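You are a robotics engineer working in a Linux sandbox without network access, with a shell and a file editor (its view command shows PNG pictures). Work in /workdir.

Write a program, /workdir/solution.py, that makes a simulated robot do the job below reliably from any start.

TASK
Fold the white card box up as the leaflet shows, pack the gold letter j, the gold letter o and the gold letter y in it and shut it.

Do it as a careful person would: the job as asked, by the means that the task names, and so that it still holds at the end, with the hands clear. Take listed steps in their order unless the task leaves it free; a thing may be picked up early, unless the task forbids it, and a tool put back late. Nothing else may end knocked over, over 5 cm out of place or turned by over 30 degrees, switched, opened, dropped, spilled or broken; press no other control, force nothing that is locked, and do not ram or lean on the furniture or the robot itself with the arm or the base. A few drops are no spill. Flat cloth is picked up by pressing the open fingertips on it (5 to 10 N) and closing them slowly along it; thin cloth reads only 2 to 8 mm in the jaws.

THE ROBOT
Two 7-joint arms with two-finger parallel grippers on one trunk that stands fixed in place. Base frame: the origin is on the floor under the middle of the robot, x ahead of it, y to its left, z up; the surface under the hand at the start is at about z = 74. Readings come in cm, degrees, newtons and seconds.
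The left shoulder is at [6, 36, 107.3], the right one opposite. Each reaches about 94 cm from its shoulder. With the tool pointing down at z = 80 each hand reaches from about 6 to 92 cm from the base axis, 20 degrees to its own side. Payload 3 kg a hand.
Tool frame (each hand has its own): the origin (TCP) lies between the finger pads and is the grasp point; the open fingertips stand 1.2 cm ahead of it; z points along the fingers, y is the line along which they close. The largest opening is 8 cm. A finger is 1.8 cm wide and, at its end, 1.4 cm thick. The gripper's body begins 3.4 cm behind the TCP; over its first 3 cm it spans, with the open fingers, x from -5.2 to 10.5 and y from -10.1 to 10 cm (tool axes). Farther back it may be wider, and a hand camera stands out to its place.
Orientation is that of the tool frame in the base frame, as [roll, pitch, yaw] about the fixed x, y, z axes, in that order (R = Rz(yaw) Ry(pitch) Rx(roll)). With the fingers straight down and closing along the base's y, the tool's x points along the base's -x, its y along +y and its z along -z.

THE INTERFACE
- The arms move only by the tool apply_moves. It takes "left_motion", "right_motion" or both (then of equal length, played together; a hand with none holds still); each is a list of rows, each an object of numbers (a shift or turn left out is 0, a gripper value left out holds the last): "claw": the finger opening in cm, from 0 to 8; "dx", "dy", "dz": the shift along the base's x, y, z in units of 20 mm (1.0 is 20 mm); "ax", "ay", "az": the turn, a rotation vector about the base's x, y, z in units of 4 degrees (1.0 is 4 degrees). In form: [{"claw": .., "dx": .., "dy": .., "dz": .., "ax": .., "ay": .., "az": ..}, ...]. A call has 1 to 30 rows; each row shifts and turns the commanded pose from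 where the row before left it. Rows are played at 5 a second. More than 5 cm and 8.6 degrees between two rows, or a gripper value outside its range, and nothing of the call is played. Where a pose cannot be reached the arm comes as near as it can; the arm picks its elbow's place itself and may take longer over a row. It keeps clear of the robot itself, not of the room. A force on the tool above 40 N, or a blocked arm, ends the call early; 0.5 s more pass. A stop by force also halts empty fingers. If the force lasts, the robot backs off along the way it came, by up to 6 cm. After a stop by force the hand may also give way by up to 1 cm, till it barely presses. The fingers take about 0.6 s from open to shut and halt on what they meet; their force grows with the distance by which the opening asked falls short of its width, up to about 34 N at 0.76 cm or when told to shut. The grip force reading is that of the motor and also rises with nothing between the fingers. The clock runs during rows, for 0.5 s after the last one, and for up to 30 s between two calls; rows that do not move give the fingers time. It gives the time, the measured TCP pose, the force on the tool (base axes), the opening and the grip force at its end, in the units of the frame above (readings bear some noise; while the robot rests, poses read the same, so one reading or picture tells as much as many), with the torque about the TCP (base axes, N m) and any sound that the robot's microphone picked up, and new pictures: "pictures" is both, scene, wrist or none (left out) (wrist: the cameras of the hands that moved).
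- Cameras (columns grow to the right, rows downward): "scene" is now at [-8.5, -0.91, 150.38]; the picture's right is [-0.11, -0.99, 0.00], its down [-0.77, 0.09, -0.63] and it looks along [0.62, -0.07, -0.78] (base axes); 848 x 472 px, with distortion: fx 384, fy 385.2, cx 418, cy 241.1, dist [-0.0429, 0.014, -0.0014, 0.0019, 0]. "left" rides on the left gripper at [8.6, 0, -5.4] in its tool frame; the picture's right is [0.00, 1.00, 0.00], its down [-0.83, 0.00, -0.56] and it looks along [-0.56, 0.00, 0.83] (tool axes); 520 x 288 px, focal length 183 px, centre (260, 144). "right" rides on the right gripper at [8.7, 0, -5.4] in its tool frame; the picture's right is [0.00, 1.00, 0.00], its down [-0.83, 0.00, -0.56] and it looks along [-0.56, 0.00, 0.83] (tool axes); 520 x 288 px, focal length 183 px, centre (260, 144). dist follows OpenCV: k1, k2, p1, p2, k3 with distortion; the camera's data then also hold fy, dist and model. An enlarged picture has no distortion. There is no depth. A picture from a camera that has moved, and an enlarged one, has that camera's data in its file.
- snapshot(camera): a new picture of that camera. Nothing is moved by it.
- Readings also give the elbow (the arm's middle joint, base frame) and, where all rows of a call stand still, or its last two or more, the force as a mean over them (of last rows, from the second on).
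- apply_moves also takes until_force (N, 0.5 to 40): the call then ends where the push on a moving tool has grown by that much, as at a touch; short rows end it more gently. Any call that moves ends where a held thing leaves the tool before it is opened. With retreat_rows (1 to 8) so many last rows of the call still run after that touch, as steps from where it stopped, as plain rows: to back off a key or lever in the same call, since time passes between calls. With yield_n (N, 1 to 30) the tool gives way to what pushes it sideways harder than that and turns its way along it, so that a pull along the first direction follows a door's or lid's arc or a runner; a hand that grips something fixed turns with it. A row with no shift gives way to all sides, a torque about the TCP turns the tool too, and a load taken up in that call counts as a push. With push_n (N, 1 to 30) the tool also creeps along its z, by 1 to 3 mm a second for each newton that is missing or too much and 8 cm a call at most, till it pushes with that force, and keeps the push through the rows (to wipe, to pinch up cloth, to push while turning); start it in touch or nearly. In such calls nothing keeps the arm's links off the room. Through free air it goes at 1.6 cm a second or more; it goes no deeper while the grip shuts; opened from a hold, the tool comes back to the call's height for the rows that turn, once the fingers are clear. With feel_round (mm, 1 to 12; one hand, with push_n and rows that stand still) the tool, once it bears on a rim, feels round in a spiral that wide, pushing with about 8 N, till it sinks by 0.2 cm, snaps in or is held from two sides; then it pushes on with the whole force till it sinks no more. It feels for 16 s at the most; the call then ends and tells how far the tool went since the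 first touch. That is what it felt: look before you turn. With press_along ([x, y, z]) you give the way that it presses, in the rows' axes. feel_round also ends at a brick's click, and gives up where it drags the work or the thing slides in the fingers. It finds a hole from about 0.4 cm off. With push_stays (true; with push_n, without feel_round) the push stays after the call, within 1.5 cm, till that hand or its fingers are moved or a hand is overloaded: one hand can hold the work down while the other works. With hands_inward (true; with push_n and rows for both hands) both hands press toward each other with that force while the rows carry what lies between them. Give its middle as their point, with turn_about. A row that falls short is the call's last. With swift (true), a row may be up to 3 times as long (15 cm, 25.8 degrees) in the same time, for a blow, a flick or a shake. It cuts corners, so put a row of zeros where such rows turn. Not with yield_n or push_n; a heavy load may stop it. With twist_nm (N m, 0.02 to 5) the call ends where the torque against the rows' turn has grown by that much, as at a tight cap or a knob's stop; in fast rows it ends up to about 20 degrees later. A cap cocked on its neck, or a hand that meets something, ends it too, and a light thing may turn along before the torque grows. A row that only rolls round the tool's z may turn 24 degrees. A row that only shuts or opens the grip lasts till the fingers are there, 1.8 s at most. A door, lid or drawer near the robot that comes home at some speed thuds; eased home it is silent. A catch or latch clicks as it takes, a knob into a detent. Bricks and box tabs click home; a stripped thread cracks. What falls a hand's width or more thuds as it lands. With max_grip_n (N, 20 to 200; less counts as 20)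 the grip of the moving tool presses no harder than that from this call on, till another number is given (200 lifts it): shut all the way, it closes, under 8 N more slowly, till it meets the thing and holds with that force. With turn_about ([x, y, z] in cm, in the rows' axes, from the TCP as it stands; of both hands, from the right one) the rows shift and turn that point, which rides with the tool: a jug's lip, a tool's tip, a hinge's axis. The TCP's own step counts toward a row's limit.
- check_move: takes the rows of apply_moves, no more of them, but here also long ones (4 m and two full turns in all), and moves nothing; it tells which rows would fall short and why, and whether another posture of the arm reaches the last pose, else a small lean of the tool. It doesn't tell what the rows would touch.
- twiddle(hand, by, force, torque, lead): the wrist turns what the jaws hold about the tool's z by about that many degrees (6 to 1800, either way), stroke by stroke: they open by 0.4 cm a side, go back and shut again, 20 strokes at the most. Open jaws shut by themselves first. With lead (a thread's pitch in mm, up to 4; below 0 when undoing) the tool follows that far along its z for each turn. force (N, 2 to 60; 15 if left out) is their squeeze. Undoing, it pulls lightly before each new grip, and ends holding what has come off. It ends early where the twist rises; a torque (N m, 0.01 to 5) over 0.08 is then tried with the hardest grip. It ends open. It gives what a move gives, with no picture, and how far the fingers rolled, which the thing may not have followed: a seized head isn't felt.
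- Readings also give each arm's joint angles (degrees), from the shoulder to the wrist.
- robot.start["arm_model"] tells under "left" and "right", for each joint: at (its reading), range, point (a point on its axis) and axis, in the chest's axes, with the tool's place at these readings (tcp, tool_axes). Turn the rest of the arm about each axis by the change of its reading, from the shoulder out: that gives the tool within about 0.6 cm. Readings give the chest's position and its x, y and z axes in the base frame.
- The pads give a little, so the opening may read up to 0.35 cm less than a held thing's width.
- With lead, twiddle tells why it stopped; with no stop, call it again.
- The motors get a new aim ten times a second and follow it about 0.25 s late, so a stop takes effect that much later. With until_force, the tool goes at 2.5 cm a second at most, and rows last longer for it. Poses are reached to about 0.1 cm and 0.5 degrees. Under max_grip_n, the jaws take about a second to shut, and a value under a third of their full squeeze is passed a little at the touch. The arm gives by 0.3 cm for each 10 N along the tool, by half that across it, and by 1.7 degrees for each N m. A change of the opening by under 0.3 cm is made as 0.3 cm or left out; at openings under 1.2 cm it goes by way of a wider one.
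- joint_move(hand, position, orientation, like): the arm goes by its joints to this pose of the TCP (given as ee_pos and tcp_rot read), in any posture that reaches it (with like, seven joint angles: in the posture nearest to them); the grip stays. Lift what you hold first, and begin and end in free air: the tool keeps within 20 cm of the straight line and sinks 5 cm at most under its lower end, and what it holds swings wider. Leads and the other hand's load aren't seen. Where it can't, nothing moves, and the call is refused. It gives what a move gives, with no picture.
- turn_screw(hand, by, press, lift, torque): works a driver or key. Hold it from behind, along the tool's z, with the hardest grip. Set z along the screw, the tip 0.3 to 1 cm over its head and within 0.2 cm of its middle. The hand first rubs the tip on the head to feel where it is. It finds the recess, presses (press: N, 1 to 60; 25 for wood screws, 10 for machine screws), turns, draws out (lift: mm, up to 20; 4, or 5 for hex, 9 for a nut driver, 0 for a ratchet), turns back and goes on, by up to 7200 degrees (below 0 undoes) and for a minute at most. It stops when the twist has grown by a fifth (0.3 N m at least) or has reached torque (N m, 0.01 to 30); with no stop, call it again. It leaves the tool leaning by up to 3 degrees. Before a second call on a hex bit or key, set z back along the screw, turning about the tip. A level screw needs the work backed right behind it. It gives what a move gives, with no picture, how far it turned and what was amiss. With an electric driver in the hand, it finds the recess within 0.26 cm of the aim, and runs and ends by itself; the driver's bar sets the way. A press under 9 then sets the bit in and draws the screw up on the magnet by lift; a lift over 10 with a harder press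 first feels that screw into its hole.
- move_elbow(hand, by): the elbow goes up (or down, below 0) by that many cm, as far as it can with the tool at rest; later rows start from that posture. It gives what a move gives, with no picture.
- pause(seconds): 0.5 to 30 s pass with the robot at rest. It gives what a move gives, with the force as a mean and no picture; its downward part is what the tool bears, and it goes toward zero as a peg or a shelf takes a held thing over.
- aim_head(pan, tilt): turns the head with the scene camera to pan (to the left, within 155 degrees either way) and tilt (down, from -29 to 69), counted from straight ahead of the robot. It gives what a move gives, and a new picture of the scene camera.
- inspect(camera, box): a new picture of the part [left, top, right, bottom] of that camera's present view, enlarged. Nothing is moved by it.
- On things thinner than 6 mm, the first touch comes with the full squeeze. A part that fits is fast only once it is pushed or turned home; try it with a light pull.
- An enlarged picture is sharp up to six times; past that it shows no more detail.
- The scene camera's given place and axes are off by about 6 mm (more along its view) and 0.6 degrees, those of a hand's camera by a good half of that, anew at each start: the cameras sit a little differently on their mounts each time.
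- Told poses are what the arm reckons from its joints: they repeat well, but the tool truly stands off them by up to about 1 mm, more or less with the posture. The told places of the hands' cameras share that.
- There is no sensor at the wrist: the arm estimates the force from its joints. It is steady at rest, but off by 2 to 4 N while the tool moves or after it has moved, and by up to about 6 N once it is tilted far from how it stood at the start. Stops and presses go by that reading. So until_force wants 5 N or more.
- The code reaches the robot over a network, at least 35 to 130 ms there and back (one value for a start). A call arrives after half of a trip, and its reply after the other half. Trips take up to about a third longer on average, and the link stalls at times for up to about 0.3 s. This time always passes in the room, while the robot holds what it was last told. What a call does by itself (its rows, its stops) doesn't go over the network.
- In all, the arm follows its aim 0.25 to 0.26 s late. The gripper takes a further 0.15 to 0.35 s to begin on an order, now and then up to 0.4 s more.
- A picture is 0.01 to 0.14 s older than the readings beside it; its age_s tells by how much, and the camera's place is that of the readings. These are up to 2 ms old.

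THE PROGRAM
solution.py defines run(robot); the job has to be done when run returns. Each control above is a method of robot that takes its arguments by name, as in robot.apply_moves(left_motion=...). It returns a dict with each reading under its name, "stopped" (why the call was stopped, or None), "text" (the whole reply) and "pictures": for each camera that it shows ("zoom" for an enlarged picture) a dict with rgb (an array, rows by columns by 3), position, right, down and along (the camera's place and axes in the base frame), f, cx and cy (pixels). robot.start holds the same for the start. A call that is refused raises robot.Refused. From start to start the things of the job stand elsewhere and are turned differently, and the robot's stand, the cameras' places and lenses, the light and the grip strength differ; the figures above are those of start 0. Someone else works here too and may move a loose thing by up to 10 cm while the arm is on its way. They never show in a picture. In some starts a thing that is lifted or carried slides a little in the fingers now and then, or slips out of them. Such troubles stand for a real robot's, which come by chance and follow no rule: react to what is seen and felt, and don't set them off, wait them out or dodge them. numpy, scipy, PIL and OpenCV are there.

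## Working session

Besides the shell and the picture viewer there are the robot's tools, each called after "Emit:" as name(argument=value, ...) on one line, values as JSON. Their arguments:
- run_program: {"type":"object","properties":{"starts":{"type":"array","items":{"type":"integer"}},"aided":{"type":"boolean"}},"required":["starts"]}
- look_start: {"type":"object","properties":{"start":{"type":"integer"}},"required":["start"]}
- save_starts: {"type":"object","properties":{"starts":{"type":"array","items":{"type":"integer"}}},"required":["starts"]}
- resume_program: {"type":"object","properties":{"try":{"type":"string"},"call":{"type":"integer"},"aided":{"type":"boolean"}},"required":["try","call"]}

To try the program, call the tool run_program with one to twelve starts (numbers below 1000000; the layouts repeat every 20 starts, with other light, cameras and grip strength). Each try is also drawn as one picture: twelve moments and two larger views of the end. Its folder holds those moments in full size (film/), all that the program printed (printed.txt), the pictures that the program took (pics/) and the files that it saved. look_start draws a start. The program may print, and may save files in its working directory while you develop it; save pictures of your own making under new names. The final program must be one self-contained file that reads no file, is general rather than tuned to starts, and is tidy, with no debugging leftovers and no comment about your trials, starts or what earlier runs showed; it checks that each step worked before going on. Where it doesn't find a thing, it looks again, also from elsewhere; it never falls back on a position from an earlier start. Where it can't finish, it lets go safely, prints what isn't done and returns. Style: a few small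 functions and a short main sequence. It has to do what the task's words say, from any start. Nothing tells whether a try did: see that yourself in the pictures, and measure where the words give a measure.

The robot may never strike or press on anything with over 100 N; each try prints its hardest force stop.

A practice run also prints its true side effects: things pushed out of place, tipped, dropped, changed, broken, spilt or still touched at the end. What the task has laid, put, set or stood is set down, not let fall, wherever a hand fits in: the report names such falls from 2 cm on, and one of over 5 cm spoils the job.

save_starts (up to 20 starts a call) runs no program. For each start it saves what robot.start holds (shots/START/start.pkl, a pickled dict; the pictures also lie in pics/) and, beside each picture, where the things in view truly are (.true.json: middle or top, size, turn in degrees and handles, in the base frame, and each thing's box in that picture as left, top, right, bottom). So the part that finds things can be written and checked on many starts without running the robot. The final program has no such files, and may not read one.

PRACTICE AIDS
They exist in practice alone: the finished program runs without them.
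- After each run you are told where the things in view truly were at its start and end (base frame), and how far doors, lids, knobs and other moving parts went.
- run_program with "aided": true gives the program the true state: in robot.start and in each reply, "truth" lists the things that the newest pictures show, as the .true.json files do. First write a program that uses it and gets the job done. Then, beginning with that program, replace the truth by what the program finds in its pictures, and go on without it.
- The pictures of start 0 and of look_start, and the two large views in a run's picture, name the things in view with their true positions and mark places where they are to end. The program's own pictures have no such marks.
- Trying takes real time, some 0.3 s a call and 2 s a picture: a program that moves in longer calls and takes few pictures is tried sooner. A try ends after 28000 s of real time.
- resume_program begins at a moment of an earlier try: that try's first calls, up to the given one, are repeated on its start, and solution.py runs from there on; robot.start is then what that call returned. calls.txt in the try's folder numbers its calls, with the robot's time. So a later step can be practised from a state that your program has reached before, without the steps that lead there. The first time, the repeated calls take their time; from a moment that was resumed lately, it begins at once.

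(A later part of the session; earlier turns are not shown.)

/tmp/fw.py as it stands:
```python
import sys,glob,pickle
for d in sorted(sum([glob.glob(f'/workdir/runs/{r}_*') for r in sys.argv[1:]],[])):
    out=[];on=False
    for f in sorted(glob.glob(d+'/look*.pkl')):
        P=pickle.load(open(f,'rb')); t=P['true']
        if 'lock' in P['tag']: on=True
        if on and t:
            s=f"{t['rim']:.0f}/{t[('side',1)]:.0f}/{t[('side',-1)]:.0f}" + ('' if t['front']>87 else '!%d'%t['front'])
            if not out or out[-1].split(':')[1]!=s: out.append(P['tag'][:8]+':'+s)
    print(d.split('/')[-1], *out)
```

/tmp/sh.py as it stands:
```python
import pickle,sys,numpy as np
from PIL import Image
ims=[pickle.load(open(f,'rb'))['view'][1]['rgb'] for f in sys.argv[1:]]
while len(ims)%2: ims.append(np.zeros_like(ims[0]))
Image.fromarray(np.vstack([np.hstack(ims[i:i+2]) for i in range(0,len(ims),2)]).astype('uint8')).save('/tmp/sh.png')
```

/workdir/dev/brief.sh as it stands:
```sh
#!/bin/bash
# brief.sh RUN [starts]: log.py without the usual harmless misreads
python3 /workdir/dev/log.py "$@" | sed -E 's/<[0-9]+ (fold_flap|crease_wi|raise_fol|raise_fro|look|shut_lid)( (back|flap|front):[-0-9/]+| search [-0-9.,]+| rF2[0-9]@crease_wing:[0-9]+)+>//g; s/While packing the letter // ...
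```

Emit:
run_program(starts=[112,117,116,109,110,113,88,96], aided=true)

```text
start 112: the program ran to its end; ended at 934 s after 378 calls; force stops 1, the hardest at 42 N; side effects: none; picture: runs/083_start112/film.png
truly, at the start (base frame, cm): white card box middle [43.1, -17.3, 75.3], turned -180.0 degrees; gold letter j middle [62.0, 9.6, 76.0], turned -70.0 degrees; white card box inside top [43.1, -17.5, 75.5], turned -180.0 degrees; gold letter o middle [52.8, 8.9, 76.0], turned -25.0 degrees; gold letter y middle [32.3, 12.4, 76.0], turned 42.0 degrees; box leaflet middle [69.6, -20.0, 88.5], turned -90.0 degrees; white card box left back ear middle [54.4, -28.1, 75.3], turned to 0.0 degrees (shut 90.0, open 0.0); white card box back wall middle [43.1, -28.1, 75.3], turned to -0.0 degrees (shut 90.0, open 0.0); white card box left side middle [54.4, -17.3, 75.3], turned to -0.0 degrees (shut 90.0, open 0.0); packing board middle [53.9, -20.0, 74.6], turned -90.0 degrees; white card box left lid wing middle [53.4, -38.8, 75.3], turned to 0.0 degrees (shut 90.0, open 0.0); white card box lid middle [43.1, -38.4, 75.3], turned to 0.0 degrees (shut 90.0, open 0.0); white card box right back ear middle [31.8, -28.1, 75.3], turned to 0.0 degrees (shut 90.0, open 0.0); white card box left front ear middle [54.4, -6.6, 75.3], turned to -0.0 degrees (shut 90.0, open 0.0); white card box front wall middle [43.1, -6.5, 75.3], turned to -0.0 degrees (shut 90.0, open 0.0); white card box right side middle [31.8, -17.3, 75.3], turned to -0.0 degrees (shut 90.0, open 0.0)
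truly, at the end (base frame, cm): white card box wall top middle [42.9, -11.4, 80.7], turned to 80.6 degrees (shut 90.0, open 0.0); white card box front wall middle [42.9, -11.1, 78.0], turned to 89.5 degrees (shut 90.0, open 0.0); white card box inner wall middle [43.0, -11.8, 78.1], turned to 98.5 degrees (shut 90.0, open 0.0); white card box lid flap middle [43.0, -12.2, 77.8], turned to 85.1 degrees (shut 90.0, open 0.0); white card box lid middle [43.6, -19.9, 80.3], turned to 94.7 degrees (shut 90.0, open 0.0); white card box left side middle [52.2, -18.5, 78.0], turned to 89.7 degrees (shut 90.0, open 0.0); white card box right lid wing middle [35.5, -20.3, 78.3], turned to 92.2 degrees (shut 90.0, open 0.0); white card box right side middle [34.9, -19.9, 78.0], turned to 89.7 degrees (shut 90.0, open 0.0); white card box back wall middle [44.2, -27.4, 78.0], turned to 87.8 degrees (shut 90.0, open 0.0); packing board middle [53.9, -20.0, 74.6], turned -90.0 degrees; box leaflet middle [69.6, -20.0, 88.5], turned -90.0 degrees
truly, parts that move: white card box left back ear turns from 90 (shut) to 0 (open) degrees: 0 at the start, -19.8 to 156.7 on the way, 89.5 at the end; white card box back wall turns from 90 (shut) to 0 (open) degrees: -0 at the start, -0.3 to 90.6 on the way, 87.8 at the end; white card box left side turns from 90 (shut) to 0 (open) degrees: -0 at the start, -0.1 to 144.9 on the way, 89.7 at the end; white card box left lid wing turns from 90 (shut) to 0 (open) degrees: 0 at the start, 0 to 155.4 on the way, 90.3 at the end; white card box lid turns from 90 (shut) to 0 (open) degrees: 0 at the start, -1.1 to 94.7 on the way, 94.7 at the end; white card box right back ear turns from 90 (shut) to 0 (open) degrees: 0 at the start, -23.8 to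 159 on the way, 89.8 at the end; white card box left front ear turns from 90 (shut) to 0 (open) degrees: -0 at the start, -19.5 to 149.2 on the way, 89.6 at the end; white card box front wall turns from 90 (shut) to 0 (open) degrees: -0 at the start, -0.1 to 90.5 on the way, 89.5 at the end

start 117: the program ran to its end; ended at 862 s after 343 calls; force stops 0; side effects: none; picture: runs/083_start117/film.png
truly, at the start (base frame, cm): white card box middle [58.6, -14.7, 75.3], turned -179.0 degrees; gold letter j middle [76.6, 9.9, 76.0], turned 142.0 degrees; white card box inside top [58.6, -14.9, 75.5], turned -179.0 degrees; gold letter o middle [64.4, 10.3, 76.0], turned -59.0 degrees; gold letter y middle [54.2, 9.5, 76.0], turned 116.0 degrees; white card box back wall middle [58.8, -25.5, 75.3], turned to -0.0 degrees (shut 90.0, open 0.0); white card box right back ear middle [47.5, -25.7, 75.3], turned to 0.0 degrees (shut 90.0, open 0.0); white card box lid middle [59.1, -35.8, 75.3], turned to 0.0 degrees (shut 90.0, open 0.0); white card box right lid wing middle [48.9, -36.4, 75.3], turned to 0.0 degrees (shut 90.0, open 0.0); white card box inner wall middle [58.2, 2.0, 75.3], turned to -0.0 degrees (shut 90.0, open 0.0); white card box left back ear middle [70.1, -25.2, 75.3], turned to 0.0 degrees (shut 90.0, open 0.0); white card box right side middle [47.3, -15.0, 75.3], turned to -0.0 degrees (shut 90.0, open 0.0); white card box left lid wing middle [69.3, -35.9, 75.3], turned to 0.0 degrees (shut 90.0, open 0.0); packing board middle [69.5, -17.1, 74.6], turned -89.0 degrees; white card box wall top middle [58.3, -0.9, 75.3], turned to -0.0 degrees (shut 90.0, open 0.0); white card box left side middle [69.9, -14.4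, 75.3], turned to -0.0 degrees (shut 90.0, open 0.0)
truly, at the end (base frame, cm): white card box wall top middle [53.3, -9.2, 80.7], turned to 82.0 degrees (shut 90.0, open 0.0); white card box front wall middle [53.2, -8.8, 78.0], turned to 89.5 degrees (shut 90.0, open 0.0); white card box inner wall middle [53.3, -9.5, 78.1], turned to 97.1 degrees (shut 90.0, open 0.0); white card box lid flap middle [53.4, -10.0, 77.8], turned to 85.1 degrees (shut 90.0, open 0.0); white card box lid middle [54.5, -17.6, 80.3], turned to 94.7 degrees (shut 90.0, open 0.0); white card box left side middle [63.0, -15.6, 78.0], turned to 89.7 degrees (shut 90.0, open 0.0); white card box right side middle [45.9, -18.2, 78.0], turned to 89.7 degrees (shut 90.0, open 0.0); white card box back wall middle [55.6, -25.1, 78.0], turned to 87.8 degrees (shut 90.0, open 0.0); packing board middle [69.5, -17.2, 74.6], turned -89.0 degrees; box leaflet middle [85.2, -16.8, 88.5], turned -89.0 degrees
truly, parts that move: white card box back wall turns from 90 (shut) to 0 (open) degrees: -0 at the start, -2.5 to 90.5 on the way, 87.8 at the end; white card box right back ear turns from 90 (shut) to 0 (open) degrees: 0 at the start, -16.1 to 156.6 on the way, 89.7 at the end; white card box lid turns from 90 (shut) to 0 (open) degrees: 0 at the start, -3.9 to 94.7 on the way, 94.7 at the end; white card box right lid wing turns from 90 (shut) to 0 (open) degrees: 0 at the start, 0 to 155.6 on the way, 90.1 at the end; white card box inner wall turns from 90 (shut) to 0 (open) degrees: -0 at the start, -9.9 to 103.1 on the way, 97.1 at the end; white card box left back ear turns from 90 (shut) to 0 (open) degrees: 0 at the start, -18.5 to 153 on the way, 89.5 at the end; white card box right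 side turns from 90 (shut) to 0 (open) degrees: -0 at the start, -2.4 to 143.5 on the way, 89.7 at the end; white card box left lid wing turns from 90 (shut) to 0 (open) degrees: 0 at the start, 0 to 155.7 on the way, 90.2 at the end

start 116: the program ran to its end; ended at 922 s after 378 calls; force stops 0; side effects: none; picture: runs/083_start116/film.png
truly, at the start (base frame, cm): white card box middle [67.6, -10.0, 75.3], turned 180.0 degrees; gold letter j middle [79.8, 16.3, 76.0], turned -40.0 degrees; white card box inside top [67.6, -10.2, 75.5], turned 180.0 degrees; gold letter o middle [70.6, 13.9, 76.0], turned -45.0 degrees; gold letter y middle [54.7, 11.4, 76.0], turned -55.0 degrees; white card box right back ear middle [56.2, -20.7, 75.3], turned to 0.0 degrees (shut 90.0, open 0.0); white card box right lid wing middle [57.2, -31.4, 75.3], turned to 0.0 degrees (shut 90.0, open 0.0); white card box right side middle [56.3, -9.9, 75.3], turned to -0.0 degrees (shut 90.0, open 0.0); white card box back wall middle [67.5, -20.8, 75.3], turned to -0.0 degrees (shut 90.0, open 0.0); white card box lid middle [67.5, -31.1, 75.3], turned to 0.0 degrees (shut 90.0, open 0.0); white card box right front ear middle [56.4, 0.8, 75.3], turned to -0.0 degrees (shut 90.0, open 0.0); white card box lid flap middle [67.4, -40.9, 75.3], turned to 0.0 degrees (shut 90.0, open 0.0); white card box inner wall middle [67.7, 6.8, 75.3], turned to -0.0 degrees (shut 90.0, open 0.0); white card box wall top middle [67.7, 3.8, 75.3], turned to -0.0 degrees (shut 90.0, open 0.0); white card box left back ear middle [78.8, -20.8, 75.3], turned to 0.0 degrees (shut 90.0, open 0.0); white card box left lid wing middle [77.7, -31.5, 75.3], turned to 0.0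 degrees (shut 90.0, open 0.0)
truly, at the end (base frame, cm): white card box wall top middle [62.6, -3.4, 80.7], turned to 84.2 degrees (shut 90.0, open 0.0); white card box front wall middle [62.6, -3.1, 78.0], turned to 89.5 degrees (shut 90.0, open 0.0); white card box inner wall middle [62.6, -3.8, 78.1], turned to 94.9 degrees (shut 90.0, open 0.0); white card box lid middle [61.8, -11.9, 80.3], turned to 94.7 degrees (shut 90.0, open 0.0); white card box left side middle [70.4, -12.1, 78.0], turned to 90.2 degrees (shut 90.0, open 0.0); white card box right lid wing middle [53.6, -10.9, 78.3], turned to 90.4 degrees (shut 90.0, open 0.0); white card box right side middle [53.2, -10.4, 78.0], turned to 89.7 degrees (shut 90.0, open 0.0); white card box back wall middle [61.0, -19.5, 78.0], turned to 87.8 degrees (shut 90.0, open 0.0); packing board middle [78.5, -12.8, 74.6], turned -90.0 degrees; box leaflet middle [94.2, -13.0, 88.5], turned -91.0 degrees
truly, parts that move: white card box right back ear turns from 90 (shut) to 0 (open) degrees: 0 at the start, -13.6 to 159.6 on the way, 89.7 at the end; white card box right lid wing turns from 90 (shut) to 0 (open) degrees: 0 at the start, 0 to 155.7 on the way, 90.4 at the end; white card box right side turns from 90 (shut) to 0 (open) degrees: -0 at the start, -1.9 to 142.6 on the way, 89.7 at the end; white card box back wall turns from 90 (shut) to 0 (open) degrees: -0 at the start, -2.2 to 90.6 on the way, 87.8 at the end; white card box lid turns from 90 (shut) to 0 (open) degrees: 0 at the start, -0.9 to 94.7 on the way, 94.7 at the end; white card box right front ear turns from 90 (shut) to 0 (open) degrees: -0 at the start, -13.3 to 151.5 on the way, 89.6 at the end; white card box lid flap turns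 from 90 (shut) to 0 (open) degrees: 0 at the start, -10.9 to 114.1 on the way, 85.1 at the end; white card box inner wall turns from 90 (shut) to 0 (open) degrees: -0 at the start, -3 to 101.4 on the way, 94.9 at the end

start 109: the program ran to its end; ended at 907 s after 374 calls; force stops 0; side effects: none; picture: runs/083_start109/film.png
truly, at the start (base frame, cm): white card box middle [51.1, -10.6, 75.3], turned 175.0 degrees; gold letter j middle [61.5, 24.3, 76.0], turned -28.0 degrees; white card box inside top [51.1, -10.8, 75.5], turned 175.0 degrees; gold letter o middle [49.4, 24.5, 76.0], turned -91.0 degrees; gold letter y middle [36.7, 22.4, 76.0], turned 98.0 degrees; white card box left back ear middle [61.5, -22.3, 75.3], turned to 0.0 degrees (shut 90.0, open 0.0); white card box back wall middle [50.2, -21.4, 75.3], turned to -0.0 degrees (shut 90.0, open 0.0); white card box left side middle [62.4, -11.5, 75.3], turned to -0.0 degrees (shut 90.0, open 0.0); white card box left lid wing middle [59.5, -32.8, 75.3], turned to 0.0 degrees (shut 90.0, open 0.0); red t-shirt middle [71.0, 47.5, 77.6], its own corners (two of the hem, then the upper outer ends) [[70.6, 55.4, 74.5], [71.4, 48.2, 74.5], [61.2, 42.6, 74.5], [78.7, 53.0, 74.5]], the middle of its top edge [68.7, 39.1, 74.9], 20% lying open; shirt basket middle [70.1, 47.8, 78.0], turned -180.0 degrees; white card box lid middle [49.3, -31.6, 75.3], turned to 0.0 degrees (shut 90.0, open 0.0); box leaflet middle [77.1, -3.2, 88.5], turned -87.0 degrees; packing board middle [61.5, -4.1, 74.6], turned -87.0 degrees; white card box right back ear middle [39.0, -20.3, 75.3], turned to 0.0 degrees (shut 90.0, open 0.0); white card box left front ear middle [63.3, -0.8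, 75.3], turned to -0.0 degrees (shut 90.0, open 0.0)
truly, at the end (base frame, cm): white card box wall top middle [49.9, -3.8, 80.7], turned to 82.0 degrees (shut 90.0, open 0.0); white card box front wall middle [49.9, -3.4, 78.0], turned to 89.5 degrees (shut 90.0, open 0.0); white card box inner wall middle [49.9, -4.2, 78.1], turned to 97.1 degrees (shut 90.0, open 0.0); white card box lid flap middle [49.9, -4.6, 77.8], turned to 85.1 degrees (shut 90.0, open 0.0); white card box lid middle [49.8, -12.3, 80.3], turned to 94.7 degrees (shut 90.0, open 0.0); white card box left side middle [58.5, -11.7, 78.0], turned to 89.8 degrees (shut 90.0, open 0.0); white card box right lid wing middle [41.7, -12.0, 78.3], turned to 90.7 degrees (shut 90.0, open 0.0); white card box right side middle [41.2, -11.6, 78.0], turned to 89.7 degrees (shut 90.0, open 0.0); packing board middle [61.5, -4.1, 74.6], turned -87.0 degrees; white card box back wall middle [49.8, -19.9, 78.0], turned to 87.8 degrees (shut 90.0, open 0.0); box leaflet middle [77.2, -3.3, 88.5], turned -87.0 degrees
truly, parts that move: white card box left back ear turns from 90 (shut) to 0 (open) degrees: 0 at the start, -24.5 to 152.8 on the way, 89.5 at the end; white card box back wall turns from 90 (shut) to 0 (open) degrees: -0 at the start, -0.2 to 90.6 on the way, 87.8 at the end; white card box left side turns from 90 (shut) to 0 (open) degrees: -0 at the start, -0 to 146.7 on the way, 89.8 at the end; white card box left lid wing turns from 90 (shut) to 0 (open) degrees: 0 at the start, 0 to 158.4 on the way, 92.2 at the end; white card box lid turns from 90 (shut) to 0 (open) degrees: 0 at the start, -1.8 to 94.7 on the way, 94.7 at the end; white card box right back ear turns from 90 (shut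) to 0 (open) degrees: 0 at the start, -13.9 to 159.3 on the way, 89.8 at the end; white card box left front ear turns from 90 (shut) to 0 (open) degrees: -0 at the start, -24.2 to 149.1 on the way, 89.6 at the end; white card box right lid wing turns from 90 (shut) to 0 (open) degrees: 0 at the start, 0 to 156.3 on the way, 90.7 at the end

start 110: the program ran to its end; ended at 895 s after 364 calls; force stops 0; side effects: none; picture: runs/083_start110/film.png
truly, at the start (base frame, cm): white card box middle [68.0, -19.8, 75.3], turned -174.0 degrees; gold letter j middle [82.9, 12.5, 76.0], turned -110.0 degrees; white card box inside top [68.0, -19.9, 75.5], turned -174.0 degrees; gold letter o middle [67.8, 4.3, 76.0], turned 161.0 degrees; gold letter y middle [51.9, 0.1, 76.0], turned -76.0 degrees; white card box right side middle [56.7, -21.0, 75.3], turned to -0.0 degrees (shut 90.0, open 0.0); white card box right front ear middle [55.6, -10.3, 75.3], turned to -0.0 degrees (shut 90.0, open 0.0); white card box right back ear middle [57.9, -31.7, 75.3], turned to 0.0 degrees (shut 90.0, open 0.0); white card box front wall middle [66.8, -9.0, 75.3], turned to -0.0 degrees (shut 90.0, open 0.0); white card box back wall middle [69.1, -30.5, 75.3], turned to -0.0 degrees (shut 90.0, open 0.0); white card box wall top middle [66.5, -6.0, 75.3], turned to -0.0 degrees (shut 90.0, open 0.0); white card box right lid wing middle [60.1, -42.2, 75.3], turned to 0.0 degrees (shut 90.0, open 0.0); white card box inner wall middle [66.1, -3.1, 75.3], turned to -0.0 degrees (shut 90.0, open 0.0); white card box lid middle [70.2, -40.8, 75.3], turned to 0.0 degrees (shut 90.0, open 0.0); white card box left side middle [79.2, -18.5, 75.3], turned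 to -0.0 degrees (shut 90.0, open 0.0); packing board middle [79.0, -21.3, 74.6], turned -84.0 degrees
truly, at the end (base frame, cm): white card box wall top middle [63.8, -7.4, 80.7], turned to 83.9 degrees (shut 90.0, open 0.0); white card box front wall middle [63.9, -7.1, 78.0], turned to 89.5 degrees (shut 90.0, open 0.0); white card box inner wall middle [63.8, -7.8, 78.1], turned to 95.3 degrees (shut 90.0, open 0.0); white card box lid middle [62.1, -15.8, 80.3], turned to 94.7 degrees (shut 90.0, open 0.0); white card box right side middle [53.8, -13.4, 78.0], turned to 89.7 degrees (shut 90.0, open 0.0); white card box left side middle [70.7, -16.9, 78.0], turned to 89.7 degrees (shut 90.0, open 0.0); white card box back wall middle [60.6, -23.2, 78.0], turned to 87.8 degrees (shut 90.0, open 0.0); packing board middle [79.1, -21.3, 74.6], turned -84.0 degrees; box leaflet middle [94.6, -19.6, 88.5], turned -84.0 degrees; red t-shirt middle [86.0, 32.5, 77.6], its own corners (two of the hem, then the upper outer ends) [[85.6, 40.4, 74.5], [86.4, 33.2, 74.5], [76.2, 27.6, 74.5], [93.7, 38.0, 74.5]], the middle of its top edge [83.7, 24.1, 74.9], 20% lying open; shirt basket middle [85.1, 32.8, 78.0], turned -180.0 degrees
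truly, parts that move: white card box right side turns from 90 (shut) to 0 (open) degrees: -0 at the start, -1 to 144 on the way, 89.7 at the end; white card box right front ear turns from 90 (shut) to 0 (open) degrees: -0 at the start, -17.2 to 149.8 on the way, 89.6 at the end; white card box right back ear turns from 90 (shut) to 0 (open) degrees: 0 at the start, -17.4 to 157.8 on the way, 89.6 at the end; white card box front wall turns from 90 (shut) to 0 (open) degrees: -0 at the start, -0.1 to 90.5 on the way, 89.5 at the end; white card box back wall turns from 90 (shut) to 0 (open) degrees: -0 at the start, -0.4 to 90.5 on the way, 87.8 at the end; white card box wall top turns from 90 (shut) to 0 (open) degrees: -0 at the start, -0.4 to 97.3 on the way, 83.9 at the end; white card box right lid wing turns from 90 (shut) to 0 (open) degrees: 0 at the start, 0 to 149.3 on the way, 88.1 at the end; white card box inner wall turns from 90 (shut) to 0 (open) degrees: -0 at the start, -3.9 to 100.2 on the way, 95.3 at the end

start 113: the program ran to its end; ended at 887 s after 370 calls; force stops 0; side effects: none; picture: runs/083_start113/film.png
truly, at the start (base frame, cm): white card box middle [61.3, -21.1, 75.3], turned 177.0 degrees; gold letter j middle [77.6, 2.7, 76.0], turned -60.0 degrees; white card box inside top [61.2, -21.2, 75.5], turned 177.0 degrees; gold letter o middle [62.0, 2.2, 76.0], turned -30.0 degrees; gold letter y middle [49.9, 2.1, 76.0], turned 151.0 degrees; white card box right back ear middle [49.4, -31.2, 75.3], turned to 0.0 degrees (shut 90.0, open 0.0); white card box right side middle [50.0, -20.5, 75.3], turned to -0.0 degrees (shut 90.0, open 0.0); white card box right lid wing middle [49.9, -42.0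, 75.3], turned to 0.0 degrees (shut 90.0, open 0.0); white card box inner wall middle [62.2, -4.3, 75.3], turned to -0.0 degrees (shut 90.0, open 0.0); white card box back wall middle [60.7, -31.9, 75.3], turned to -0.0 degrees (shut 90.0, open 0.0); white card box wall top middle [62.0, -7.3, 75.3], turned to -0.0 degrees (shut 90.0, open 0.0); white card box lid middle [60.1, -42.2, 75.3], turned to 0.0 degrees (shut 90.0, open 0.0); red t-shirt middle [81.0, 27.5, 77.6], its own corners (two of the hem, then the upper outer ends) [[80.6, 35.4, 74.5], [81.4, 28.2, 74.5], [71.2, 22.6, 74.5], [88.7, 33.0, 74.5]], the middle of its top edge [78.7, 19.1, 74.9], 20% lying open; shirt basket middle [80.1, 27.8, 78.0], turned -180.0 degrees; white card box front wall middle [61.8, -10.3, 75.3], turned to -0.0 degrees (shut 90.0, open 0.0); white card box right front ear middle [50.5, -9.7, 75.3], turned to -0.0 degrees (shut 90.0, open 0.0)
truly, at the end (base frame, cm): white card box wall top middle [54.3, -11.4, 80.7], turned to 82.1 degrees (shut 90.0, open 0.0); white card box front wall middle [54.4, -11.1, 78.0], turned to 89.5 degrees (shut 90.0, open 0.0); white card box inner wall middle [54.3, -11.8, 78.1], turned to 97.0 degrees (shut 90.0, open 0.0); white card box lid flap middle [54.3, -12.3, 77.8], turned to 85.1 degrees (shut 90.0, open 0.0); white card box lid middle [53.8, -20.0, 80.3], turned to 94.7 degrees (shut 90.0, open 0.0); white card box right side middle [45.2, -18.7, 78.0], turned to 89.7 degrees (shut 90.0, open 0.0); white card box left side middle [62.4, -19.8, 78.0], turned to 90.3 degrees (shut 90.0, open 0.0); white card box back wall middle [53.3, -27.5, 78.0], turned to 87.8 degrees (shut 90.0, open 0.0); packing board middle [72.0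, -24.4, 74.6], turned -93.0 degrees; box leaflet middle [87.6, -25.2, 88.5], turned -93.0 degrees
truly, parts that move: white card box right back ear turns from 90 (shut) to 0 (open) degrees: 0 at the start, -14.4 to 157.3 on the way, 89.7 at the end; white card box right side turns from 90 (shut) to 0 (open) degrees: -0 at the start, -1.2 to 143 on the way, 89.7 at the end; white card box right lid wing turns from 90 (shut) to 0 (open) degrees: 0 at the start, 0 to 160.7 on the way, 93.2 at the end; white card box inner wall turns from 90 (shut) to 0 (open) degrees: -0 at the start, -6.6 to 110 on the way, 97 at the end; white card box back wall turns from 90 (shut) to 0 (open) degrees: -0 at the start, -2.3 to 90.5 on the way, 87.8 at the end; white card box wall top turns from 90 (shut) to 0 (open) degrees: -0 at the start, -0.5 to 97.3 on the way, 82.1 at the end; white card box lid turns from 90 (shut) to 0 (open) degrees: 0 at the start, -2.8 to 94.7 on the way, 94.7 at the end; white card box front wall turns from 90 (shut) to 0 (open) degrees: -0 at the start, -0 to 90.5 on the way, 89.5 at the end

start 88: the program ran to its end; ended at 984 s after 406 calls; force stops 0; side effects: none; picture: runs/083_start88/film.png
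truly, at the start (base frame, cm): white card box middle [60.2, -9.3, 75.3], turned -178.0 degrees; gold letter j middle [78.1, 20.3, 76.0], turned -164.0 degrees; white card box inside top [60.2, -9.5, 75.5], turned -178.0 degrees; gold letter o middle [59.6, 17.2, 76.0], turned -92.0 degrees; gold letter y middle [70.4, 16.5, 76.0], turned 7.0 degrees; white card box lid middle [60.8, -30.4, 75.3], turned to 0.0 degrees (shut 90.0, open 0.0); white card box back wall middle [60.5, -20.1, 75.3], turned to -0.0 degrees (shut 90.0, open 0.0); white card box left lid wing middle [71.1, -30.4, 75.3], turned to 0.0 degrees (shut 90.0, open 0.0); white card box right lid wing middle [50.6, -31.1, 75.3], turned to 0.0 degrees (shut 90.0, open 0.0); white card box left back ear middle [71.8, -19.7, 75.3], turned to 0.0 degrees (shut 90.0, open 0.0); white card box lid flap middle [61.2, -40.3, 75.3], turned to 0.0 degrees (shut 90.0, open 0.0); white card box right back ear middle [49.2, -20.4, 75.3], turned to 0.0 degrees (shut 90.0, open 0.0); white card box inner wall middle [59.6, 7.4, 75.3], turned to -0.0 degrees (shut 90.0, open 0.0); white card box wall top middle [59.7, 4.5, 75.3], turned to -0.0 degrees (shut 90.0, open 0.0); white card box right front ear middle [48.5, 1.1, 75.3], turned to -0.0 degrees (shut 90.0, open 0.0); packing board middle [71.0, -11.6, 74.6], turned -88.0 degrees
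truly, at the end (base frame, cm): white card box wall top middle [58.8, -4.4, 80.7], turned to 86.5 degrees (shut 90.0, open 0.0); white card box front wall middle [58.8, -4.0, 78.0], turned to 89.5 degrees (shut 90.0, open 0.0); white card box inner wall middle [58.8, -4.7, 78.1], turned to 92.8 degrees (shut 90.0, open 0.0); white card box lid flap middle [58.8, -5.2, 77.8], turned to 85.1 degrees (shut 90.0, open 0.0); white card box lid middle [59.3, -12.9, 80.3], turned to 94.7 degrees (shut 90.0, open 0.0); white card box left side middle [67.8, -11.7, 78.0], turned to 90.2 degrees (shut 90.0, open 0.0); white card box right side middle [50.6, -12.7, 78.0], turned to 89.7 degrees (shut 90.0, open 0.0); white card box back wall middle [59.7, -20.4, 78.0], turned to 87.8 degrees (shut 90.0, open 0.0); packing board middle [71.1, -11.7, 74.6], turned -88.0 degrees; box leaflet middle [86.8, -11.2, 88.5], turned -88.0 degrees
truly, parts that move: white card box lid turns from 90 (shut) to 0 (open) degrees: 0 at the start, -2.8 to 94.7 on the way, 94.7 at the end; white card box back wall turns from 90 (shut) to 0 (open) degrees: -0 at the start, -2.2 to 90.6 on the way, 87.8 at the end; white card box left lid wing turns from 90 (shut) to 0 (open) degrees: 0 at the start, 0 to 153.8 on the way, 89.3 at the end; white card box right lid wing turns from 90 (shut) to 0 (open) degrees: 0 at the start, 0 to 156.8 on the way, 90.7 at the end; white card box left back ear turns from 90 (shut) to 0 (open) degrees: 0 at the start, -16.1 to 154.9 on the way, 89.5 at the end; white card box lid flap turns from 90 (shut) to 0 (open) degrees: 0 at the start, -10.4 to 115.4 on the way, 85.1 at the end; white card box right back ear turns from 90 (shut) to 0 (open) degrees: 0 at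 the start, -17.1 to 157.1 on the way, 89.5 at the end; white card box inner wall turns from 90 (shut) to 0 (open) degrees: -0 at the start, -3.8 to 101.3 on the way, 92.8 at the end

start 96: the program ran to its end; ended at 820 s after 352 calls; force stops 0; side effects: none; picture: runs/083_start96/film.png
truly, at the start (base frame, cm): white card box middle [67.6, -10.0, 75.3], turned 180.0 degrees; gold letter j middle [79.8, 16.3, 76.0], turned -40.0 degrees; white card box inside top [67.6, -10.2, 75.5], turned 180.0 degrees; gold letter o middle [70.6, 13.9, 76.0], turned -45.0 degrees; gold letter y middle [54.7, 11.4, 76.0], turned -55.0 degrees; white card box right lid wing middle [57.2, -31.4, 75.3], turned to 0.0 degrees (shut 90.0, open 0.0); white card box right back ear middle [56.2, -20.7, 75.3], turned to 0.0 degrees (shut 90.0, open 0.0); white card box lid middle [67.5, -31.1, 75.3], turned to 0.0 degrees (shut 90.0, open 0.0); white card box back wall middle [67.5, -20.8, 75.3], turned to -0.0 degrees (shut 90.0, open 0.0); white card box inner wall middle [67.7, 6.8, 75.3], turned to -0.0 degrees (shut 90.0, open 0.0); white card box right front ear middle [56.4, 0.8, 75.3], turned to -0.0 degrees (shut 90.0, open 0.0); white card box lid flap middle [67.4, -40.9, 75.3], turned to 0.0 degrees (shut 90.0, open 0.0); white card box right side middle [56.3, -9.9, 75.3], turned to -0.0 degrees (shut 90.0, open 0.0); white card box wall top middle [67.7, 3.8, 75.3], turned to -0.0 degrees (shut 90.0, open 0.0); white card box front wall middle [67.7, 0.8, 75.3], turned to -0.0 degrees (shut 90.0, open 0.0); white card box left lid wing middle [77.7, -31.5, 75.3], turned to 0.0 degrees (shut 90.0, open 0.0)
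truly, at the end (base frame, cm): white card box middle [63.2, -9.5, 75.3], turned 173.0 degrees; gold letter j middle [68.3, 17.8, 76.0], turned -46.0 degrees; white card box inside top [63.1, -9.6, 75.5], turned 173.0 degrees; gold letter o middle [70.7, 13.8, 76.0], turned -45.0 degrees; gold letter y middle [54.8, 11.4, 76.0], turned -55.0 degrees; white card box lid flap middle [59.8, -35.7, 87.0], turned to 63.5 degrees (shut 90.0, open 0.0); white card box left lid wing middle [68.8, -29.4, 83.2], turned to 91.7 degrees (shut 90.0, open 0.0); white card box right lid wing middle [52.5, -27.3, 83.2], turned to 88.7 degrees (shut 90.0, open 0.0); white card box lid middle [60.6, -29.0, 81.3], turned to 0.3 degrees (shut 90.0, open 0.0); white card box wall top middle [64.2, -1.7, 80.7], turned to 86.1 degrees (shut 90.0, open 0.0); white card box front wall middle [64.2, -1.4, 78.0], turned to 89.5 degrees (shut 90.0, open 0.0); white card box inner wall middle [64.1, -2.1, 78.1], turned to 93.1 degrees (shut 90.0, open 0.0); white card box left side middle [71.8, -10.6, 78.0], turned to 89.5 degrees (shut 90.0, open 0.0); white card box back wall middle [61.8, -19.9, 76.6], turned to 26.9 degrees (shut 90.0, open 0.0); white card box left back ear middle [67.8, -18.1, 78.0], turned to 87.9 degrees (shut 90.0, open 0.0); white card box right back ear middle [56.5, -16.4, 78.0], turned to 91.0 degrees (shut 90.0, open 0.0)
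truly, parts that move: white card box right lid wing turns from 90 (shut) to 0 (open) degrees: 0 at the start, 0 to 152.2 on the way, 88.7 at the end; white card box right back ear turns from 90 (shut) to 0 (open) degrees: 0 at the start, -17.1 to 157.8 on the way, 91 at the end; white card box lid turns from 90 (shut) to 0 (open) degrees: 0 at the start, -2.8 to 13.9 on the way, 0.3 at the end; white card box back wall turns from 90 (shut) to 0 (open) degrees: -0 at the start, -2.3 to 36 on the way, 26.9 at the end; white card box inner wall turns from 90 (shut) to 0 (open) degrees: -0 at the start, -4.5 to 109.3 on the way, 93.1 at the end; white card box right front ear turns from 90 (shut) to 0 (open) degrees: -0 at the start, -16.8 to 149.7 on the way, 89.6 at the end; white card box lid flap turns from 90 (shut) to 0 (open) degrees: 0 at the start, -10.3 to 115.2 on the way, 63.5 at the end; white card box right side turns from 90 (shut) to 0 (open) degrees: -0 at the start, -1.4 to 143.9 on the way, 89.5 at the end
Not finished: the letter j is nowhere to be seen
```

```bash
cd /workdir; python3 /tmp/fw.py 083 | cut -c1-250 | sed -E 's#/[0-9]+/[0-9]+##g'; dev/brief.sh 083 | cut -c1-1100; tail -14 runs/083_start96/log.txt | cut -c1-200
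```

```text
083_start109 lock_fro:80 fold_fla:81 raise_fo:82 shut_lid:82
083_start110 lock_fro:81 look:82 raise_li:84 shut_lid:84
083_start112 lock_fro:80 crease_w:79 crease_w:80 shut_lid:81
083_start113 lock_fro:86 fold_win:85 fold_win:84 fold_fla:83 crease_w:82 shut_lid:82
083_start116 lock_fro:89 look:88 raise_li:87 fold_win:86 fold_fla:85 crease_w:84 shut_lid:84
083_start117 lock_fro:80 raise_li:81 fold_fla:80 crease_w:81 crease_w:81 shut_lid:82
083_start88 lock_fro:88 lock_fro:93 look:91 raise_li:90 fold_win:89 fold_win:88 crease_w:87 crease_w:86
083_start96 lock_fro:80 lock_fro:92 look:91 raise_li:90 fold_win:89 fold_fla:88 crease_w:87 look:86
== 88: surv z75.15 look 26 27 84 84 90 92 86 90 -0/29/5 43/31/4 90/88/91 <173 lock_fron k_front_wall:722 click, click> 90/93/86 look 36/-0 36/-1/54 36/-2/54 13/-1/65 -0/-0/90 -0/-0/91 0/6 j:21,32 j:y-75 j:-2.3,3.5 grip 1.08/4.4 o:2,29(ERR0.4) o:y-9(ERR0.4) o:-1.1,-3.9 p 3.44/7.6 y:13,28 y:y-87 {y: the fingers missed it} 24/6 y:None y:13,28 y:13,28 y:y-18(ERR0.3) y:4.2,-0.3 4.96/6.6 24/6 88/95/88/95 
== 96: surv z75.22 look 27 28 84 84 87 92 87 88 -0/30/5 43/30/4 90/80/99C 90/92/87 look 36/-0 36/-2/54 36/-1/54 36/-1/64 -0/-0/92 -0/-0/89 27/0 look j:14,28 j:y-120 {j: it slipped out of the fingers} 27/0 <344 look 0.97/17.4> j:None j:None j:None j:None {Not finished: the letter j is nowhere to be seen}
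== 109: surv z75.21 look 24 27 84 86 87 93 87 89 -0/30/5 44/30/4 90/80/100C -0/2 <189 raise_lid back:35/-0> -0/-1/55 <202 fold_wing back:37/-0> look -0/0/54 <222 fold_wing back:37/-0> look 11/1/64 11/1/67 -0/-0/93 -0/0/91 1/2 j:12,36 j:y-50 j:-2.2,3.3 grip 5.02/6.3 o:-1,36 o:y-174 o:-1.7,-3.9 grip 3.54/7.1 y:-13,34 y:y-174 y:4.6,-0.2 grip 1.12/3.7 32/2 88/95/88/95 
== 110: surv z75.13 look 27 <32 lift_side [park:494 l would meet the other arm 1.3/0.0]> 28 84 84 87 92 84 89 -0/30/4 42/32/4 90/81/98 <169 lock_fron C [lock_front_wall:728 l would meet the other arm 0.6/0.0]> look 36/-0 36/-2/55 36/-0/55 13/-2/65 -0/-0/89 -0/-1/87 1/14 look j:20,30 j:y-9 j:-2.2,3.5 p 1.14/3.6 o:6,20 o:y-99 o:-1.3,-3.9 grip 3.49/6.8 y:-9,14(ERR0.3) y:y-51(ERR0.3) y:4.6,-0.4 grip 4.96/7.6 13/14 88/95/88/95(mv 3.7,0.1,-3) 
== 112: surv z75.19 look 26 27 86 85 {While trying to fold ear: STOP limit at 42 N} -9 <81 fold_ear hold_side:643 stopped in row 3 (right hand): the force on the tool passed it> 87 93 87 91 -0/30/6 43/30/5 90/80/99C -0/2 <201 raise_lid back:36/-0> -0/0/54 <214 fold_wing back:37/-0> look 36/1/54 look 11/2/64 -0/-0/91 0/0/93 1/2 j:21,27(ERR0.3) j:y-95 j:-1.9,3.3 grip 5.0/6.4 o:12,27 o:y-114 o:-1.4,-3.9 grip 3.48/6.7 y:-9,33(ERR0.3) y:y-162(ERR0.3) y:4.1,-0.0 grip 4.94/7.9 28/2 88/95/88/95 
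== 113: surv z75.22(ERR -0.12,-0.34,-0.3) look 26 27 84 85 88 92 86 91 1/31/2 46/31/1 90/86/93 <186 lock_fron lF21@lock_front_wall:722 k_front_wall:722 click, click> 36/-0(ERR -0.05,-0.28,-0.7) 36/-0/56 36/-0/54 13/-1/65 0/-0/94 -0/-0/94 1/7 look j:22,24 j:y-80 j:-1.8,3.6 grip 5.07/5.7 o:7,22 o:y-114 o:-1.5,-4.2(ERR0.4) grip 3.59/6.4 y:-6,21 y:y-135 y:4.8,-0.6 grip 1.15/3.1 23/7 88/95/88/95 
== 116: surv z75.15 look 18 28 <47 lift_side [park:494 l would meet the other arm 0.3/0.0]> 27 84 85 88 93 86 91 0/30/4 44/30/4(ERR -0.17,-0.27,-0.3) 90/89/90C look 36/2 36/0/55 36/1/54 36/2/64 -0/0/92 -0/0/91 26/6 look j:16,29 j:y-126 j:-1.8,3.3 grip 1.12/4.1 o:6,26 o:y-123 o:-1.3,-3.7 grip 3.52/6.2 y:-9,22 y:y-144 y:4.5,-0.4 grip 1.11/4.1 25/6 88/95/88/95 
== 117: surv z75.16 look 27 26 84 85 87 92 86 89 -0/33/2 42/41/-1 <146 raise_fro lF21@raise_front_wall:689> 90/80/99C 36/-0 36/-3/55 36/-3/55 13/-1/65 -0/-0/91 -0/-0/91 0/5 j:25,24 j:y-65 j:-2.3,3.5 grip 5.04/6.2 o:14,26 o:y-156 o:-2.2,-4.1 grip 3.46/6.6 y:3,26 y:y-162 y:4.6,-0.3 grip 1.12/3.9 28/5 88/95/88/95 
272 t630 fold_flap a334 back=36 lid=-1 flap=64 mv 0.1,-0.1,-0 err 0.08 -0.05 0.6 rim:48/88 inner:107/92 back:13/36
288 t666 crease_wing a347 back=-0 lid=-0 wF=92 mv -0.1,-0.2,-1 err 0.04 -0.03 -0.1 rim:48/87 inner:109/92 rF15@crease_wing:892
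304 t703 crease_wing a335 back=-0 lid=-0 wN=89 mv 0.3,0.2,2 err 0.02 -0.04 -0.0 rim:47/87 inner:111/92 rF19@crease_wing:892
326 t756 raise_folded_lid a309 back=27 lid=0 mv -0.1,-0.4,-1 err -0.01 -0.06 0.7 rim:47/87 inner:113/93
333 t772 look a372  mv 0.1,-0.1,0 err -0.00 0.00 -0.2 rim:45/86 inner:113/93
334 j 13.6,27.6,330 true 13.4,27.6,0.8,327 t0 yaw-90
335 j 13.6,27.6,324 true 13.4,27.6,0.8,327 t0 yaw-120
While packing the letter j: it slipped out of the fingers
344 t801 look a348 back=27 lid=0 mv 0.0,-0.0,0 err 0.03 0.00 -0.3 rim:44/86 inner:113/93 pick_letter:1116 stopped in row 11 (left hand): the held thing left the tool; t grip 0.97/17.4
345 j None true 1.6,27.7,0.8,321 t0 yaw-90
346 j None true 1.6,27.7,0.8,321 t0 yaw-90
347 j None true 1.6,27.7,0.8,321 t0 yaw-90
348 j None true 1.6,27.7,0.8,321 t0 yaw-90
Not finished: the letter j is nowhere to be seen
```

```bash
cd /workdir/runs/083_start96; ls letter*; python3 /tmp/sh.py $(ls letter*.pkl | tail -6); grep -E "pick_letter|carry_letter|set_down" trace.txt | cut -c1-80; grep seat_tabs ../083_start109/trace.txt | cut -c1-70 | head -10; grep lock_front ../083_start{88,96}/log.txt | cut -c1-220
```

```text
letter26.pkl
letter27.pkl
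letter29.pkl
letter30.pkl
letter31.pkl
letter32.pkl
336 pick_letter:1113 l [81.93 15.8  77.49] F[ 2 -2 -2] g3.06/0.2 q[-13  88  70  
337 pick_letter:1116 l [81.8  15.95 77.21] F[-1  0  0] g0.86/17.2 q[-12  89  70 
338 pick_letter:1116 l [81.81 15.89 77.08] F[-2 -1  3] g0.97/17.4 q[ -12   89   
339 carry_letter:1132 l [65.23  6.38 79.38] F[-2 -2 -1] g1.04/0.1 q[-26  76  69 
340 carry_letter:1136 l [62.45 -7.39 83.94] F[-3  0  0] g1.04/0.1 q[  -9   78   
341 set_down:1147 l [62.55 -7.38 83.94] F[-2  0  0] g2.23/0.1 q[  -9   78   74  
342 set_down:1148 l [62.66 -7.35 86.18] F[-2 -1  0] g2.23/0.0 q[ -10   77   76  
162 seat_tabs:700 l [49.4  -2.9  85.74] F[-1  0  2] g0.0/29.4 q[-19  5
163 seat_tabs:701 l [49.46 -2.9  82.79] F[0 0 2] g0.0/29.1 q[-16  55  
164 seat_tabs:701 l [49.45 -2.96 82.12] F[-1 -2  2] g0.0/28.8 q[-16  5
165 seat_tabs:702 l [49.45 -2.95 82.1 ] F[-1 -2  8] g0.0/28.8 q[-16  5
166 seat_tabs:703 l [49.5  -2.8  84.92] F[ 1 -1  1] g0.0/29.2 q[-18  5
293 seat_tabs:700 l [49.76 -3.5  85.97] F[-1 -1  1] g0.0/19.8 q[-21  6
294 seat_tabs:701 l [49.73 -3.55 82.79] F[ 0 -1  1] g0.0/20.1 q[-20  6
295 seat_tabs:701 l [49.77 -3.56 82.11] F[ 0 -1  2] g0.0/19.6 q[-20  6
296 seat_tabs:702 l [49.77 -3.54 82.08] F[ 0 -1  8] g0.0/19.6 q[-20  6
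297 seat_tabs:703 l [49.79 -3.55 85.04] F[ 0 -1  0] g0.0/19.7 q[-21  6
../083_start88/log.txt:173 t408 lock_front_wall a246 front=90 rim=88 inner=91 mv 0.3,0.1,0 err 0.16 -0.23 0.1 rim:97/88 inner:-5/91 lF15@lock_front_wall:724 lock_front_wall:718 stopped in row 8 (left hand): the held thin
../083_start88/log.txt:209 t488 lock_front_wall a251 front=90 rim=93 inner=86 mv 0.5,0.1,1 err 0.10 -0.18 -0.1 rim:58/93 inner:102/86 lF17@lock_front_wall:724
../083_start96/log.txt:172 t406 lock_front_wall a252 front=90 rim=80 inner=99 mv 0.4,0.1,-0 err 0.03 -0.10 0.6 rim:55/80 inner:84/99 lock_front_wall:724 heard: click, click
../083_start96/log.txt:208 t482 lock_front_wall a249 front=90 rim=92 inner=87 mv 0.3,-0.0,0 err 0.05 -0.08 -0.1 rim:56/92 inner:101/87 lF15@lock_front_wall:724
```

View /tmp/sh.png

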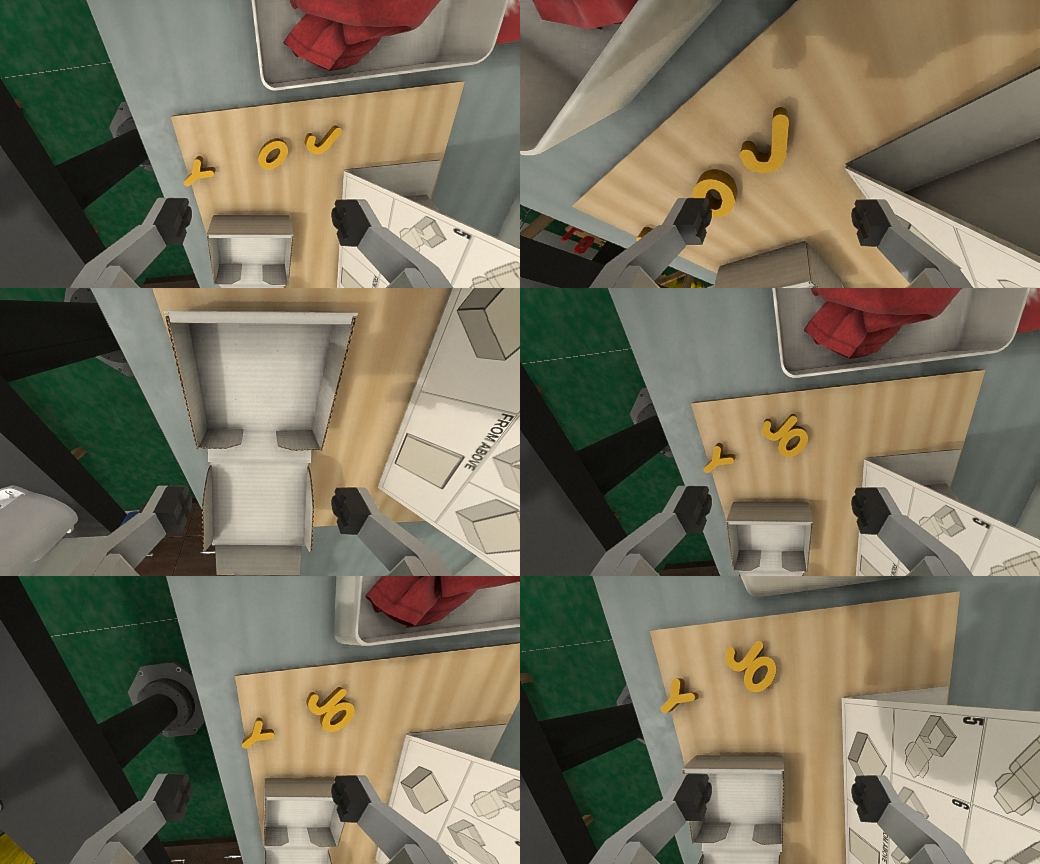

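```bash
cd /workdir/runs/083_start110; tail -4 log.txt | cut -c1-200; awk '/set_down/{n=NR} {a[NR]=$0} END{for(i=n+1;i<=NR;i++) print a[i]}' trace.txt | sed -E 's/ g[0-9.]+\/[0-9.]+//g; s/ +/ /g' | cut -c1-170; cat ../../dev/el.py
```

```text
322 y -8.7,13.7,294 true -9.0,13.7,0.9,294 t0 yaw-51
331 y 4.6,-0.4,177 true 4.3,-0.6,1.2,179 t0 yaw-90 grip 4.96/7.6
332 t808 look a252 back=13 lid=14 mv -0.1,-0.1,-0 err 0.13 0.15 0.3 rim:66/84 inner:101/96 flap:95/60 eNf:84/90
364 t895 shut_lid a90 back=88 lid=95 back=88 lid=95 mv 3.7,0.1,-3 err 0.02 -0.07 0.4 rim:59/84 inner:101/95 flap:95/85 wN:82/88 eNf:84/90 rF13@shut_lid:957 search -0.3,0.3,0
331 picture_from:1078 l [ 58.53 -14.73 95.25] F[ 0 -2 0] q[ 1 66 73 75 -62 81 -28]
332 park:495 l [60.65 -0.87 97.16] F[0 0 0] q[-28 63 82 98 -60 72 -34] r [ 54.93 -39.38 100.12] F[ 1 1 -1] q[-92 71 102 130 -62 81 -43]
333 seat_tabs:700 l [59.74 -7. 86.02] F[ 0 -1 0] q[ -9 68 68 88 -67 73 -27]
334 seat_tabs:701 l [59.75 -6.94 82.8 ] F[ 0 -1 2] q[ -7 69 65 87 -68 71 -27]
335 seat_tabs:701 l [59.73 -6.97 82.11] F[-1 0 1] q[ -8 71 66 87 -69 71 -27]
336 seat_tabs:702 l [59.73 -7. 82.08] F[-2 0 6] q[ -8 71 66 87 -69 71 -27]
337 seat_tabs:703 l [59.78 -6.9 84.95] F[ 1 -1 1] q[ -8 68 67 88 -67 72 -28]
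338 press_front:781 l [60.04 -5.68 85.64] F[-2 0 -1] q[-33 88 74 105 -57 34 -50]
339 press_front:782 l [60. -5.66 82.44] F[-2 0 -1] q[-31 85 69 104 -50 29 -55]
340 press_front:782 l [60.05 -5.61 81.41] F[-2 1 -1] q[-30 85 67 104 -49 28 -56]
341 press_front:783 l [60.17 -5.48 81.04] F[-4 5 14] q[-30 86 67 103 -48 28 -57]
342 swing_lid_over:927 r [ 54.57 -41.82 82.31] F[0 0 2] q[-99 82 71 130 -50 48 -74]
343 swing_lid_over:928 r [ 57.24 -24.24 92.94] F[1 0 1] q[-82 74 81 136 -50 38 -51]
344 swing_lid_over:929 r [ 57.26 -24.28 82.65] F[1 0 2] q[-76 78 67 132 -57 30 -54]
345 swing_lid_over:930 r [ 58.63 -17.54 86.11] F[ 1 -1 2] q[-61 62 70 129 -57 32 -31]
346 swing_lid_over:930 r [ 57.84 -20.71 84.15] F[2 2 2] q[-57 49 61 133 -34 20 34]
347 shut_lid:948 l [60.52 -1.7 81.44] F[-3 1 -2] q[-34 82 66 108 -44 28 -61]
348 shut_lid:951 l [60.58 -1.87 90.58] F[ 0 2 -1] q[-31 63 70 108 -43 41 -48]
349 shut_lid:952 r [ 57.97 -20.05 82.65] F[ 0 -1 1] q[-54 50 59 132 -36 19 36]
350 shut_lid:953 l [59.77 -7.17 84.96] F[-1 2 1] q[-16 63 60 100 -47 41 -41]
351 shut_lid:954 l [59.87 -6.58 82.51] F[-1 1 0] q[-16 64 58 99 -48 39 -42] r [ 57.98 -20.17 80.54] F[ 0 -3 4] q[-52 52 55 131 -37 17 36]
352 shut_lid:956 l [60.46 -2.1 88.54] F[0 1 0] q[-26 59 65 105 -45 44 -44]
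353 shut_lid:957 r [ 57.87 -19.92 79.42] F[ 0 1 13] q[-50 53 53 131 -38 15 35]
355 shut_lid:959 r [ 57.2 -23.84 86.13] F[1 1 0] q[-66 49 67 136 -34 23 32]
356 park:494 r [ 57.2 -23.82 87.13] F[0 0 0] q[-67 48 69 136 -34 24 32]
357 park:495 l [60.68 -0.79 97.14] F[0 0 0] q[-23 48 69 100 -42 61 -41] r [ 54.93 -39.39 100.18] F[-1 1 0] q[-96 54 99 132 -50 68 -51]
360 park:498 l [60.8 -0.81 97.15] F[0 0 0] q[-28 68 86 98 -65 77 -32] r [ 54.85 -39.42 100.17] F[ 1 1 -1] q[-92 72 102 130 -63 81 -43]
364 park:495 l [64.93 -1.03 97.05] F[-2 -1 1] q[-23 71 84 88 -65 79 -40] r [ 56.89 -39.26 100.02] F[ 0 0 -1] q[-89 70 100 127 -63 80 -40]
# el.py RUN..: letter finder on saved views
from vis import *
import inspect
src=open('/workdir/src/g_pack.py').read(); f=src[src.index('def find_letter'):src.index('def grasp_pose')]
exec(f.replace('find_letter','scored').replace('return spot if score > 0.64 else None','return score, spot').replace('return None','return 0, (0,0,0)'))
class B: pass
for folder in [f for r in sys.argv[1:] for f in sorted(glob.glob(f'/workdir/runs/{r}*'))]:
  for fn in sorted(glob.glob(folder+'/letter*.pkl')):
    d=pickle.load(open(fn,'rb')); b=B(); b.shape=d['shape']; b.white=d['white']; v=View(*d['view']); o=[]
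    R=turn(Z,-b.shape['yaw']); O=np.array([b.shape[k] for k in 'xyz'])
    for n in 'joy':
        sc,sp=scored(b,v,n); t=d['things'].get('gold letter '+n)
        if not t: o.append(f'{n} {sc:.2f} {sp[0]:.1f},{sp[1]:.1f},{sp[2]}'); continue
        p=R.apply(np.array(t['centre'])-O); e=np.hypot(sp[0]-p[0],sp[1]-p[1]); ey=(sp[2]-t['yaw']+b.shape['yaw']+90)%180-90
        o.append(f'{n} {sc:.2f} '+(f'e{e:.2f}/{ey:.0f}' if e<2 else 'FALSE'))
    print(folder[-7:],fn[-6:-4],*o)
```

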